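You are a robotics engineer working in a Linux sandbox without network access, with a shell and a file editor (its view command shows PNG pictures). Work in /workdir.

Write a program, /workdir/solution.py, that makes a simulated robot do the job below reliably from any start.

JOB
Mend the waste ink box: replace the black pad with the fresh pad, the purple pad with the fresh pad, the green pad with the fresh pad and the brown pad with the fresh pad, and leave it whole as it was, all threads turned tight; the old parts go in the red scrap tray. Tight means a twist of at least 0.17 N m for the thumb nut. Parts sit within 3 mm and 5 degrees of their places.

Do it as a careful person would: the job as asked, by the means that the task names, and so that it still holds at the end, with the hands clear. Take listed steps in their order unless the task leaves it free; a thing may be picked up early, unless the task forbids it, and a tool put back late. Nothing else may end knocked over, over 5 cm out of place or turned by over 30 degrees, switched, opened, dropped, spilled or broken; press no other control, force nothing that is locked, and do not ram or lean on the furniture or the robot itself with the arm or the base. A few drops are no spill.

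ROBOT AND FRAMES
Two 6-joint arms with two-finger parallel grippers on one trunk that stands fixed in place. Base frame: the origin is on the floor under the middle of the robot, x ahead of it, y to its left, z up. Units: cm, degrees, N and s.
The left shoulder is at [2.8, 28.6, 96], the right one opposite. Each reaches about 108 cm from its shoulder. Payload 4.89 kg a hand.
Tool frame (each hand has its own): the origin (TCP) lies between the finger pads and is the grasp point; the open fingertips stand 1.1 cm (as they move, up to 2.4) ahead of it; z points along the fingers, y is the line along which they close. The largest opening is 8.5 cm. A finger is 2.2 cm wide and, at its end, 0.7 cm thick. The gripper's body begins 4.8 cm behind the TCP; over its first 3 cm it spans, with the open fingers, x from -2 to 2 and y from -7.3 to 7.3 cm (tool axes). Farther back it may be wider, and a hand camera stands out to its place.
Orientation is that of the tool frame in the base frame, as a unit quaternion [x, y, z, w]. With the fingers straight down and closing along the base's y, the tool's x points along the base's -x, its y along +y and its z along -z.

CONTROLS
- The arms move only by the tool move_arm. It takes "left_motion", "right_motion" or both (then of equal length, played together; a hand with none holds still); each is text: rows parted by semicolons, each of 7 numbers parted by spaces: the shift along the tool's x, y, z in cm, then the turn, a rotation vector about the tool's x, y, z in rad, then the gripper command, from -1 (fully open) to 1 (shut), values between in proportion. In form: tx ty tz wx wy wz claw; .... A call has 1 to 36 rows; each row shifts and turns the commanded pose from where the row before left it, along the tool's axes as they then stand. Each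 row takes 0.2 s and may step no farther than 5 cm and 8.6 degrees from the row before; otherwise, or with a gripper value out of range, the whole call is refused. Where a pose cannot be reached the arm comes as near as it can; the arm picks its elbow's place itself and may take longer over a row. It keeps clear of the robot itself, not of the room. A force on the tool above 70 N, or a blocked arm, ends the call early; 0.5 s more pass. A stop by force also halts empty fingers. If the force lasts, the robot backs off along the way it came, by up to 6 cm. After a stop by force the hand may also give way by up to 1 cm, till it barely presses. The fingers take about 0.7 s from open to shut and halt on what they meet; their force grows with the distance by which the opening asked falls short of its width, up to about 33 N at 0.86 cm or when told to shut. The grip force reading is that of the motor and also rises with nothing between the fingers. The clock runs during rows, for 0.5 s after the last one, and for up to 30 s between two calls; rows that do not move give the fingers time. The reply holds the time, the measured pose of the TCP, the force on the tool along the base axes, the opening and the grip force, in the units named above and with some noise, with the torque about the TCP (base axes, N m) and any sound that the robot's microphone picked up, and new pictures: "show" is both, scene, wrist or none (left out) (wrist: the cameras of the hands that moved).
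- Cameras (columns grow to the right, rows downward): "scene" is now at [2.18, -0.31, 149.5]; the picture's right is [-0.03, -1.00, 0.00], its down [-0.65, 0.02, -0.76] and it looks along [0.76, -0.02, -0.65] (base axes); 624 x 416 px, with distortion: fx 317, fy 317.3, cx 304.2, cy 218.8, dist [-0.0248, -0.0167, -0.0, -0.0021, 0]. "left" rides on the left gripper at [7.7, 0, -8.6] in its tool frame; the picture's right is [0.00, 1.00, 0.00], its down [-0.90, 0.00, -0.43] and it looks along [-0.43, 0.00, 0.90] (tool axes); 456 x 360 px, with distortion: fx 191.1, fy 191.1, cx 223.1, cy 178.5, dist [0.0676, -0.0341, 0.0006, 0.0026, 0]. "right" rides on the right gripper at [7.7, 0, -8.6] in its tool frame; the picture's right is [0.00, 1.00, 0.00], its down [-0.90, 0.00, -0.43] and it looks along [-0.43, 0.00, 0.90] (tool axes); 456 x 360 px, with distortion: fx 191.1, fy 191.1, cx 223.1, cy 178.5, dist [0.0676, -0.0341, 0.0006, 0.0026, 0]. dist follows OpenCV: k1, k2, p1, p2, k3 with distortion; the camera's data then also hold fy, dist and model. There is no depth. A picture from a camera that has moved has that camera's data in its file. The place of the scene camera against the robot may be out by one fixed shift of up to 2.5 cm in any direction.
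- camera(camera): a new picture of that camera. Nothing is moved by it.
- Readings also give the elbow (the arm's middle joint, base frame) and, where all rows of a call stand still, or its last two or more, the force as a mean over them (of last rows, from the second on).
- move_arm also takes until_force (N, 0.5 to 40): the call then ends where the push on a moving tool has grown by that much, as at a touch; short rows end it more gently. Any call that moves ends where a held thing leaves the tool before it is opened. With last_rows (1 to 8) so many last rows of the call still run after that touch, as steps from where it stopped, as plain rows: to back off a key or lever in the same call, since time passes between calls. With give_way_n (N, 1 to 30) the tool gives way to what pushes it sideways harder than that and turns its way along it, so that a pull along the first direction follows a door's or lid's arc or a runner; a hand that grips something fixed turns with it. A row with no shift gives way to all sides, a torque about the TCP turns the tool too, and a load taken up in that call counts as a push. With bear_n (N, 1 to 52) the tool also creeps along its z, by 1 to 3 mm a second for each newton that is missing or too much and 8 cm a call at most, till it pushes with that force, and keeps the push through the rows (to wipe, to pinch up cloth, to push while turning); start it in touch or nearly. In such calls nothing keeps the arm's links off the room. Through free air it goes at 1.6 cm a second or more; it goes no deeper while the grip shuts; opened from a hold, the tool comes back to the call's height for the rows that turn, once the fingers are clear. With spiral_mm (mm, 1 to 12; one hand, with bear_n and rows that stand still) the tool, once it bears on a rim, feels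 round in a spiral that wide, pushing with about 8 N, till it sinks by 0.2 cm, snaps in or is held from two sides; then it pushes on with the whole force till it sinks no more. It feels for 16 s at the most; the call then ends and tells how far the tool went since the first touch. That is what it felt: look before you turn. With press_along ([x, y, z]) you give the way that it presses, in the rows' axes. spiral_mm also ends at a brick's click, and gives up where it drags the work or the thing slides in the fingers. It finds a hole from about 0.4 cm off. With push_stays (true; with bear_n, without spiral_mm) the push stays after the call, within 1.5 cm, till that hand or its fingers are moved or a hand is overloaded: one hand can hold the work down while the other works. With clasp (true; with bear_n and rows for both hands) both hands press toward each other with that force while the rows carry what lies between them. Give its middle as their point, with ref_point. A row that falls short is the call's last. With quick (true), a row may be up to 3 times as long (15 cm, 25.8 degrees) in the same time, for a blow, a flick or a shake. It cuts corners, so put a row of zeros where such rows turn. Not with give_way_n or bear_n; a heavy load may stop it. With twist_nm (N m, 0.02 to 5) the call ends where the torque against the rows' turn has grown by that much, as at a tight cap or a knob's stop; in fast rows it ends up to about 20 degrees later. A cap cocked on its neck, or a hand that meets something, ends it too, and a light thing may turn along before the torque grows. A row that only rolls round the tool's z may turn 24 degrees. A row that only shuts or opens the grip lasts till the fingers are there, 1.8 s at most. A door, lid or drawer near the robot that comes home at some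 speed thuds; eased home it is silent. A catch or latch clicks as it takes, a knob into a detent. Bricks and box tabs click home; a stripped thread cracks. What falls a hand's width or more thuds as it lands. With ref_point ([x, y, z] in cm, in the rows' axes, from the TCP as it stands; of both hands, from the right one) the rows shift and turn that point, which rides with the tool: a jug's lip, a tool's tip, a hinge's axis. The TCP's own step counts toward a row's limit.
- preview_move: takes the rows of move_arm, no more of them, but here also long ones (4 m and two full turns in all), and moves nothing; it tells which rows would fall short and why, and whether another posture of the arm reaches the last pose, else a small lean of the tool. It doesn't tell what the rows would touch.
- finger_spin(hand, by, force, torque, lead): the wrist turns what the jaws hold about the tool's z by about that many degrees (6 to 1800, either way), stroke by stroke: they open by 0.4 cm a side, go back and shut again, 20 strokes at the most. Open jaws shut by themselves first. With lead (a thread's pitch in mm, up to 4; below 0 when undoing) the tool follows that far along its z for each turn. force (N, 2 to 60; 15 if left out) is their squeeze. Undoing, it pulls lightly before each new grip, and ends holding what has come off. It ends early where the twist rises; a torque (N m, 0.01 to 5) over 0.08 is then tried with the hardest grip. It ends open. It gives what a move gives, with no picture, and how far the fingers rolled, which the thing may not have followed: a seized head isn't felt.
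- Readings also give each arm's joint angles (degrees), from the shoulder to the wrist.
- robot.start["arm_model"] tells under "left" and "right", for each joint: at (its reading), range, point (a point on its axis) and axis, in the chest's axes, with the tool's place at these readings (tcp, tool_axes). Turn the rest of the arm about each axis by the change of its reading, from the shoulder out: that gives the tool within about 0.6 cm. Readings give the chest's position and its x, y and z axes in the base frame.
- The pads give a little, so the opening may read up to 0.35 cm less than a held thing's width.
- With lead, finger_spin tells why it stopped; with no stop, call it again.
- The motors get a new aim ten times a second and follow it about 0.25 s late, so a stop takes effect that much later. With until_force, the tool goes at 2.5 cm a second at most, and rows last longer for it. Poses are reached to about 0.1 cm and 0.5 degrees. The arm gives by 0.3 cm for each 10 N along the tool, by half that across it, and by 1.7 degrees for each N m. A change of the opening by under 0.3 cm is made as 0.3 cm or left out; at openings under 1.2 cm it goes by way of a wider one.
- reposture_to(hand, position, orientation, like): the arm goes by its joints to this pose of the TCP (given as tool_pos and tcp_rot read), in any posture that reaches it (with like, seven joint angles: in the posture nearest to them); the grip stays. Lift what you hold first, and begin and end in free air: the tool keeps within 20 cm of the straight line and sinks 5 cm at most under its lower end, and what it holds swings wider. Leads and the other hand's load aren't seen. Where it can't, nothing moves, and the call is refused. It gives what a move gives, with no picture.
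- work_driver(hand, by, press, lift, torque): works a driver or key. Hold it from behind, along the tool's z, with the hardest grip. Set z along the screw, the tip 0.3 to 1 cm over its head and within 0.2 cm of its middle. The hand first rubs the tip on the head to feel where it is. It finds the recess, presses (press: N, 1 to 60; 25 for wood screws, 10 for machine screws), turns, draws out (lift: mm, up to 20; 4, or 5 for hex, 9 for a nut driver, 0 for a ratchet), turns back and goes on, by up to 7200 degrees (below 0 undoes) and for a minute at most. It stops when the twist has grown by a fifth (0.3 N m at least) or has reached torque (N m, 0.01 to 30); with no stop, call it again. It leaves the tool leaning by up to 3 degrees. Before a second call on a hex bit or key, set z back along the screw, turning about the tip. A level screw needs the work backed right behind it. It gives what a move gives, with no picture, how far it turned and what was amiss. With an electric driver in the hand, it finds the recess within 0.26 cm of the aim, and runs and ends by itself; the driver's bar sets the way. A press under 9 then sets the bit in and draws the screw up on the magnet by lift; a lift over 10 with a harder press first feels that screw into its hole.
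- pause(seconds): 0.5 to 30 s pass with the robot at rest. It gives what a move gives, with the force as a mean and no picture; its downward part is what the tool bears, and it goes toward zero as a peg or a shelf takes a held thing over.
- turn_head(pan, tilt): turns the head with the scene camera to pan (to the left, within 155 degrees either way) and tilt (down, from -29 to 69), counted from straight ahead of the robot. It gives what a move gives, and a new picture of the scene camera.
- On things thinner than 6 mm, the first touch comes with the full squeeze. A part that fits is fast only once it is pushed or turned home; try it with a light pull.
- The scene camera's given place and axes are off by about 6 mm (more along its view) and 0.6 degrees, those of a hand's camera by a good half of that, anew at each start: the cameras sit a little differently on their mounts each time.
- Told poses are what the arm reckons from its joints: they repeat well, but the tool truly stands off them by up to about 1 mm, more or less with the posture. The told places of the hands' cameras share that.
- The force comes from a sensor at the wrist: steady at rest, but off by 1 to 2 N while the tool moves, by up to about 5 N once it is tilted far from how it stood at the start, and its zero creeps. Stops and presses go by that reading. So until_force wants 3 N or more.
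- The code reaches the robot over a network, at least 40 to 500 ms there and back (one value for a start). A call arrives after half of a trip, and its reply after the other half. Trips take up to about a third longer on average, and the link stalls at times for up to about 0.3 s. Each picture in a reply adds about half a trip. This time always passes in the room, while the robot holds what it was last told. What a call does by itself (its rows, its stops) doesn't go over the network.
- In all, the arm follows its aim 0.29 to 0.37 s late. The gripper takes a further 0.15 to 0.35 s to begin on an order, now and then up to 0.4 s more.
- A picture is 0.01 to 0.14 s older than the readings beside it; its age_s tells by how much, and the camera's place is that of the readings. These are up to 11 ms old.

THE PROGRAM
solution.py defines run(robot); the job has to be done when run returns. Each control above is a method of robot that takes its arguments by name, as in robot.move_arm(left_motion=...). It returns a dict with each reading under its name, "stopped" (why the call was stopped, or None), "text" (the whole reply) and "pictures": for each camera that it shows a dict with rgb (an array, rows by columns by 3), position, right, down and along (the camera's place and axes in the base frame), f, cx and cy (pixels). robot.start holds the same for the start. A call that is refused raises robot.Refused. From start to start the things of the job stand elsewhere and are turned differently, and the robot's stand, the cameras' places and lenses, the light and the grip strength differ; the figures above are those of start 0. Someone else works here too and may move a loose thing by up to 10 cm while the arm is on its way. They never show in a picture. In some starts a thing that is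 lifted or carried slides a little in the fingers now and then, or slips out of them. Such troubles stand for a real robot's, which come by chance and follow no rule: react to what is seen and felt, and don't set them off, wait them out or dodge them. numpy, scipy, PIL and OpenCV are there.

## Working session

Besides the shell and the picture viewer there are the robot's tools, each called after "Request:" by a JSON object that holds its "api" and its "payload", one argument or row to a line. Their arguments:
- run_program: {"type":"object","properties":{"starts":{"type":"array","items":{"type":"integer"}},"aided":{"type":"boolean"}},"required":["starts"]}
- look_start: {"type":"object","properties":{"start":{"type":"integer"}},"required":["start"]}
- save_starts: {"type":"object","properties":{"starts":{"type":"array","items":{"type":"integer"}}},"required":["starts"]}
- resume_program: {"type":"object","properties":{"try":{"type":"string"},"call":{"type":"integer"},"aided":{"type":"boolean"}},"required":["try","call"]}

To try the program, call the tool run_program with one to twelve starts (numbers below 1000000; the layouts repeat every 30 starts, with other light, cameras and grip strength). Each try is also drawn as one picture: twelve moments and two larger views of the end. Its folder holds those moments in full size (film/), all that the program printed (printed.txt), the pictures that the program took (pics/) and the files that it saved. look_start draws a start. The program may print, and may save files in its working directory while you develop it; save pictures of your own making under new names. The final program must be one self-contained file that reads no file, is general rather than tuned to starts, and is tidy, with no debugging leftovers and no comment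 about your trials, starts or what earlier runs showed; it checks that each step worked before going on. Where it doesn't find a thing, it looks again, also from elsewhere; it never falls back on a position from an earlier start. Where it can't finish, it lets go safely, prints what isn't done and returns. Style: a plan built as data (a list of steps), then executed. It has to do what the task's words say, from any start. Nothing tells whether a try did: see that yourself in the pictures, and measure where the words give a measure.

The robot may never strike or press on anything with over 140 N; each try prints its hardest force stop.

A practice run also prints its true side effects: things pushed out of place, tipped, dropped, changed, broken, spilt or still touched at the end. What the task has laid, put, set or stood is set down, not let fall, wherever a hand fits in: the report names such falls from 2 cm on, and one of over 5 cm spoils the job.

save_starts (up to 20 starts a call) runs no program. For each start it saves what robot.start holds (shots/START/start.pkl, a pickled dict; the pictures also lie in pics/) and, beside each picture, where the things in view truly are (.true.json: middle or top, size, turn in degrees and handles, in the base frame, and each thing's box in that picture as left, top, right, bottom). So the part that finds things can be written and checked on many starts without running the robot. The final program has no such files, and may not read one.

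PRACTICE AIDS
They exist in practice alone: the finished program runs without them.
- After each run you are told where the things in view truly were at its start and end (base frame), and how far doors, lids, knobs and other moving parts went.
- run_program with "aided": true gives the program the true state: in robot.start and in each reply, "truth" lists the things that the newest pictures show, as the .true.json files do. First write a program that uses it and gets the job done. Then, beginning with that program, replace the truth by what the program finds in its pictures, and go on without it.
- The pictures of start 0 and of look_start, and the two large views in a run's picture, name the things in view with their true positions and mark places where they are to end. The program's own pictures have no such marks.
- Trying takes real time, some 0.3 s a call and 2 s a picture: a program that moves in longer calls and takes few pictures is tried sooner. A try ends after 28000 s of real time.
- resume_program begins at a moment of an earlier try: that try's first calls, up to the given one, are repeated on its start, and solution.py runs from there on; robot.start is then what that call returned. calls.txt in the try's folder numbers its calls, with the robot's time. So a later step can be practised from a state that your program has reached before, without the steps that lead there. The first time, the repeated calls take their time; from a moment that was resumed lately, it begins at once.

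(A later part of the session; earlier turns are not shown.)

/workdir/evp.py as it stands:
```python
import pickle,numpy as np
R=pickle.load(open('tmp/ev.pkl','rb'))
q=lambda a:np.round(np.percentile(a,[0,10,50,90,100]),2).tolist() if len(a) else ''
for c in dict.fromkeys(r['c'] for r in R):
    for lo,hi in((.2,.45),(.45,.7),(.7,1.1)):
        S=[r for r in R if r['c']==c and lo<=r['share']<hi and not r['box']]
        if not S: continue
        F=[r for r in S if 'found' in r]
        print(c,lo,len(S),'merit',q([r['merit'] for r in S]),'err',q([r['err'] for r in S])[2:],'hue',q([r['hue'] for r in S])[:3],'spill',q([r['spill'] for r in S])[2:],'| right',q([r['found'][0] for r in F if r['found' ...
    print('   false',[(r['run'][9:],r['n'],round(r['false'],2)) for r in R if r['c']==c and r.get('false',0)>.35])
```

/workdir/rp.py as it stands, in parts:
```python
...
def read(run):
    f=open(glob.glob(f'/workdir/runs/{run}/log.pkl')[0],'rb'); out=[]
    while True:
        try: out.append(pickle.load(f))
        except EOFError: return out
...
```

```bash
cd /workdir && ls runs runs/010_start0 && cat runs/010_start*/printed.txt | cut -c1-600 | head -40; python3 -c "
from rp import *
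l=read('010_start0'); print(len(l)); print(l[40][2]['text'][:2500]); print(l[0][2].get('truth'))"
```

```text
runs:
002_start1
004_start0
005_start0
006_start0
007_start0
008_start0
009_start1
009_start16
009_start2
009_start3
009_start7
009_start8
010_start0
010_start16
010_start2
010_start7
011_start0
012_start0

runs/010_start0:
calls.txt
film
film.png
log.pkl
pics
printed.txt
solution.py
find@5/11 measure@18/36 measure@27/58 find@29/63 take@88/198 take@102/235 tell@104/240 fit@133/302 fit@159/353 fit@186/423 fit@213/480 put@226/506 screw@301/674 take@302/678 The box is mended.
find@5/9 measure@18/36 measure@27/59 find@29/64 take@88/208 take@101/246 tell@103/255 fit@131/319 fit@157/375 fit@183/433 fit@225/530 While trying to put the cover on: the cover doesn't go down into its place
put@258/606 screw@332/779 take@333/782 The box is mended.
find@5/9 measure@18/35 measure@27/56 find@29/61 take@88/196 take@103/238 tell@105/241 While trying to put the black pad in the scrap tray: the black pad can't be brought to its place
While trying to put the black pad in the scrap tray: the black pad can't be brought to its place
While trying to put the black pad in the scrap tray: the black pad can't be brought to its place
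While trying to put the black pad in the scrap tray: the black pad can't be brought to its place
While trying to put the black pad in the scrap tray: the black pad can't be brought to its place
FAILED put the black pad in the scrap tray@221/622 Not done: put the black pad in the scrap tray; fit a fresh pad in place of the black one; put the purple pad in the scrap tray; fit a fresh pad in place of the purple one; put the green pad in the scrap tray; fit a fresh pad in place of the green one; put the brown pad in the scrap tray; fit a fresh pad in place of the brown one; put the cover on; screw the thumb nut on tight.
find@5/8 measure@18/34 measure@27/56 find@29/61 take@88/194 take@101/230 tell@103/233 fit@129/290 fit@159/361 While trying to put the green pad in the scrap tray: the green pad doesn't go down into its place
fit@207/462 While trying to fit a fresh pad in place of the brown one: the fresh pad slipped out of the fingers
fit@274/616 put@287/646 screw@361/807 take@362/811 The box is mended.
303
t: 96.7
left_tool_pos: [50.13, 42.13, 105.08]
left_tcp_rot: [0.002, 1.0, -0.001, 0.001]
left_wrist_force: [0.3, 0.1, 0.3]
left_torque: [-0.01, 0.04, 0.01]
left_width: 8.51
left_grasp_force: 0.0
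left_joint angles: [-17.9, -8.4, 0.0, 111.3, 103.0, 89.9, -18.0]
left_elbow: [0.29, 39.39, 137.99]
right_tool_pos: [86.75, -3.09, 82.16]
right_tcp_rot: [0.878, 0.478, 0.003, 0.001]
right_wrist_force: [-0.5, -0.3, 0.6]
right_torque: [0.05, -0.07, 0.0]
right_width: 3.52
right_grasp_force: 0.2
right_joint angles: [17.1, 68.8, 0.0, 28.5, 97.6, 90.0, 140.0]
right_elbow: [43.7, -29.68, 111.31]
right joints allow a turn about the tool's z of: [30.0, -310.0]
chest position: [0.01, -0.01, 96.0]
chest axes: [[1.0, 0.0, 0.0], [0.0, 1.0, 0.0], [0.0, 0.0, 1.0]]
head pan, tilt: [-1.6, 40.7]
[{'name': 'fresh pad', 'centre': [84.0, 24.5, 76.5], 'size': [2.5, 5.0, 3.8], 'yaw': -76.0, 'tilt': 0, 'foot_top_z': [74.6, 78.4]}, {'name': 'fresh pad', 'centre': [79.8, 9.5, 76.5], 'size': [2.5, 5.0, 3.8], 'yaw': -15.0, 'tilt': 0, 'foot_top_z': [74.6, 78.4]}, {'name': 'fresh pad', 'centre': [81.5, 18.0, 76.5], 'size': [2.5, 5.0, 3.8], 'yaw': 90.0, 'tilt': 0, 'foot_top_z': [74.6, 78.4]}, {'name': 'fresh pad', 'centre': [78.9, 1.5, 76.5], 'size': [2.5, 5.0, 3.8], 'yaw': 2.0, 'tilt': 0, 'foot_top_z': [74.6, 78.4]}, {'name': 'box cover', 'centre': [86.7, -3.0, 78.2], 'size': [14.0, 5.8, 2.1], 'yaw': -90.0, 'tilt': 0, 'foot_top_z': [77.2, 79.3]}, {'name': 'thumb nut', 'centre': [86.7, -3.0, 80.0], 'size': [2.4, 2.4, 1.4], 'yaw': -90.0, 'tilt': 0, 'foot_top_z': [79.3, 80.7]}, {'name': 'red scrap tray', 'top': [83.2, -24.0, 75.0], 'size': [14.0, 18.0], 'yaw': -90.0}, {'name': 'scrap tray', 'centre': [83.2, -24.0, 76.0], 'size': [15.0, 19.0, 2.8], 'yaw': -90.0, 'tilt': 0, 'foot_top_z': [74.6, 77.4]}]
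```

View /workdir/runs/010_start0/film.png

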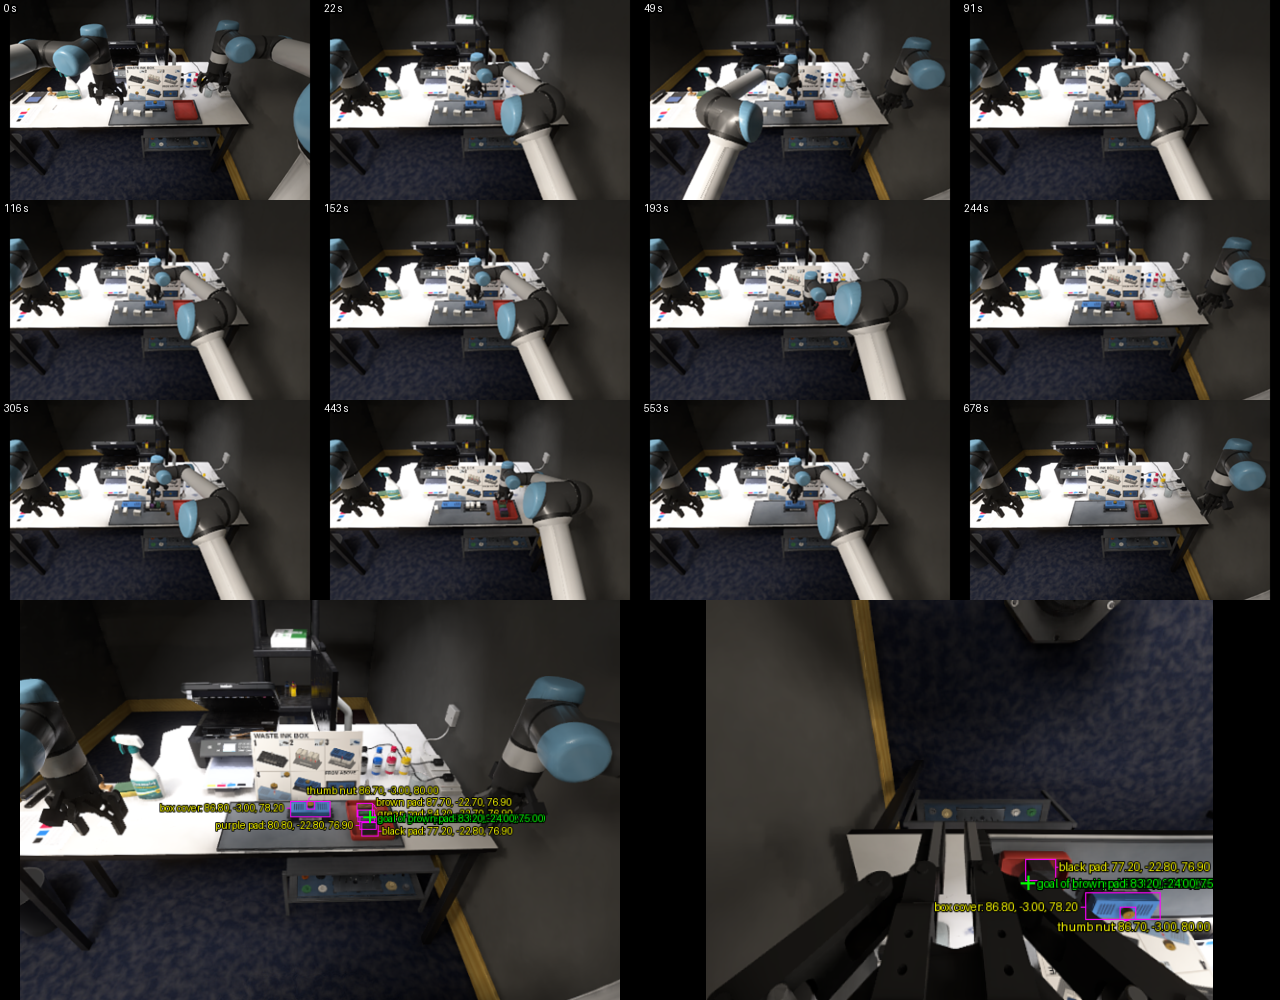

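```bash
cd /workdir && python3 evp.py | cut -c1-260
```

```text
white 0.2 12 merit [0.05, 0.06, 0.29, 0.59, 0.61] err [0.12, 0.17, 0.29] hue [0.0, 0.0, 0.41] spill [0.0, 0.0, 0.0] | right  wrong [('0', 91, np.float64(0.61), np.float64(1.7)), ('0', 135, np.float64(0.4), np.float64(1.6)), ('7', 161, np.float64(0.37), np.floa
white 0.45 21 merit [0.26, 0.27, 0.5, 0.74, 0.8] err [0.08, 0.19, 0.27] hue [0.25, 0.26, 0.7] spill [0.0, 0.0, 0.0] | right [0.53, 0.57, 0.72] wrong [('0', 107, np.float64(0.41), np.float64(6.7)), ('0', 133, np.float64(0.38), np.float64(6.7))]
white 0.7 205 merit [0.1, 0.51, 0.62, 0.71, 0.91] err [0.11, 0.18, 0.23] hue [0.02, 0.79, 0.86] spill [0.0, 0.0, 0.0] | right [0.51, 0.55, 0.71] wrong [('0', 97, np.float64(0.51), np.float64(1.2)), ('7', 159, np.float64(0.5), np.float64(2.6))]
   false [('0', 107, np.float64(0.41)), ('0', 133, np.float64(0.4)), ('0', 135, np.float64(0.38)), ('16', 103, np.float64(0.35)), ('2', 83, np.float64(0.44)), ('2', 103, np.float64(0.39)), ('2', 107, np.float64(0.39)), ('2', 109, np.float64(0.39)), ('7', 161, 
blue 0.2 8 merit [0.13, 0.43, 0.6, 0.76, 0.77] err [0.09, 0.21, 0.31] hue [0.54, 0.55, 0.68] spill [0.0, 0.0, 0.0] | right  wrong [('16', 165, np.float64(0.56), np.float64(5.7))]
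blue 0.45 18 merit [0.52, 0.54, 0.75, 0.88, 0.93] err [0.1, 0.21, 0.28] hue [0.37, 0.46, 0.88] spill [0.0, 0.0, 0.0] | right [0.54, 0.56, 0.74] wrong []
blue 0.7 64 merit [0.62, 0.73, 0.88, 0.91, 0.93] err [0.09, 0.19, 0.23] hue [0.39, 0.65, 0.97] spill [0.0, 0.0, 0.0] | right [0.62, 0.71, 0.81] wrong []
   false []
yellow 0.2 4 merit [0.19, 0.26, 0.43, 0.44, 0.45] err [0.1, 0.13, 0.13] hue [0.68, 0.7, 0.76] spill [0.0, 0.0, 0.0] | right [0.45, 0.45, 0.45] wrong [('2', 107, np.float64(0.49), np.float64(1.1))]
yellow 0.45 13 merit [0.3, 0.36, 0.55, 0.6, 0.61] err [0.13, 0.15, 0.16] hue [0.82, 0.86, 0.98] spill [0.0, 0.0, 0.0] | right [0.34, 0.34, 0.34] wrong [('7', 161, np.float64(0.36), np.float64(1.0))]
yellow 0.7 130 merit [0.43, 0.55, 0.65, 0.71, 0.81] err [0.09, 0.15, 0.21] hue [0.87, 0.97, 0.99] spill [0.0, 0.0, 0.0] | right [0.45, 0.55, 0.63] wrong []
   false []
red 0.2 8 merit [0.0, 0.23, 0.45, 0.65, 0.67] err [0.15, 0.26, 0.42] hue [0.0, 0.44, 0.91] spill [0.0, 0.0, 0.0] | right [0.32, 0.33, 0.35] wrong [('16', 185, np.float64(0.43), np.float64(0.9)), ('16', 219, np.float64(0.51), np.float64(0.9))]
red 0.45 29 merit [0.32, 0.42, 0.57, 0.81, 0.89] err [0.15, 0.38, 0.44] hue [0.56, 0.7, 0.96] spill [0.0, 0.0, 0.0] | right [0.48, 0.56, 0.7] wrong [('0', 83, np.float64(0.57), np.float64(2.8)), ('16', 83, np.float64(0.46), np.float64(1.1)), ('16', 225, np.flo
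red 0.7 84 merit [0.44, 0.5, 0.58, 0.68, 0.93] err [0.13, 0.23, 0.32] hue [0.53, 0.73, 0.98] spill [0.0, 0.0, 0.0] | right [0.57, 0.61, 0.66] wrong [('0', 115, np.float64(0.43), np.float64(2.7)), ('7', 111, np.float64(0.44), np.float64(1.4)), ('7', 137, np.flo
   false []
black 0.2 7 merit [0.33, 0.34, 0.43, 0.5, 0.53] err [0.13, 0.23, 0.25] hue [0.55, 0.56, 0.63] spill [0.0, 0.0, 0.0] | right [0.37, 0.37, 0.37] wrong [('7', 169, np.float64(0.36), np.float64(15.3)), ('7', 269, np.float64(0.59), np.float64(2.2))]
black 0.45 15 merit [0.28, 0.32, 0.46, 0.65, 0.76] err [0.19, 0.23, 0.24] hue [0.65, 0.76, 0.93] spill [0.0, 0.0, 0.0] | right [0.3, 0.36, 0.48] wrong [('7', 243, np.float64(0.63), np.float64(2.2))]
black 0.7 25 merit [0.08, 0.4, 0.61, 0.71, 0.79] err [0.07, 0.15, 0.18] hue [0.01, 0.75, 0.98] spill [0.0, 0.0, 0.0] | right [0.42, 0.51, 0.66] wrong [('0', 199, np.float64(0.37), np.float64(15.7))]
   false [('0', 167, np.float64(0.37)), ('0', 199, np.float64(0.37)), ('16', 139, np.float64(0.38)), ('16', 165, np.float64(0.43)), ('7', 167, np.float64(0.37)), ('7', 169, np.float64(0.36))]
purple 0.2 6 merit [0.41, 0.44, 0.49, 0.52, 0.52] err [0.1, 0.13, 0.14] hue [0.67, 0.67, 0.78] spill [0.0, 0.0, 0.0] | right  wrong []
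purple 0.45 3 merit [0.49, 0.49, 0.5, 0.7, 0.75] err [0.11, 0.13, 0.13] hue [0.85, 0.88, 1.0] spill [0.0, 0.0, 0.0] | right [0.51, 0.51, 0.51] wrong []
purple 0.7 21 merit [0.41, 0.48, 0.62, 0.75, 0.89] err [0.15, 0.19, 0.23] hue [0.97, 0.98, 1.0] spill [0.0, 0.0, 0.0] | right [0.45, 0.52, 0.76] wrong []
   false []
green 0.2 5 merit [0.3, 0.34, 0.42, 0.45, 0.48] err [0.19, 0.24, 0.25] hue [0.45, 0.46, 0.74] spill [0.0, 0.0, 0.0] | right [0.5, 0.5, 0.5] wrong []
green 0.45 6 merit [0.32, 0.35, 0.43, 0.68, 0.72] err [0.18, 0.25, 0.25] hue [0.34, 0.39, 0.51] spill [0.0, 0.0, 0.0] | right  wrong []
green 0.7 13 merit [0.15, 0.38, 0.57, 0.64, 0.65] err [0.11, 0.23, 0.24] hue [0.17, 0.69, 0.93] spill [0.0, 0.0, 0.0] | right [0.47, 0.53, 0.65] wrong []
   false []
brown 0.2 4 merit [0.3, 0.3, 0.4, 0.52, 0.54] err [0.21, 0.24, 0.24] hue [0.93, 0.94, 0.95] spill [0.0, 0.0, 0.0] | right  wrong []
brown 0.45 5 merit [0.58, 0.59, 0.64, 0.66, 0.66] err [0.04, 0.05, 0.05] hue [0.79, 0.8, 0.95] spill [0.0, 0.0, 0.0] | right [0.63, 0.63, 0.63] wrong []
brown 0.7 2 merit [0.37, 0.4, 0.52, 0.64, 0.67] err [0.14, 0.17, 0.18] hue [0.41, 0.43, 0.51] spill [0.0, 0.0, 0.0] | right [0.7, 0.7, 0.7] wrong []
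   false []
```

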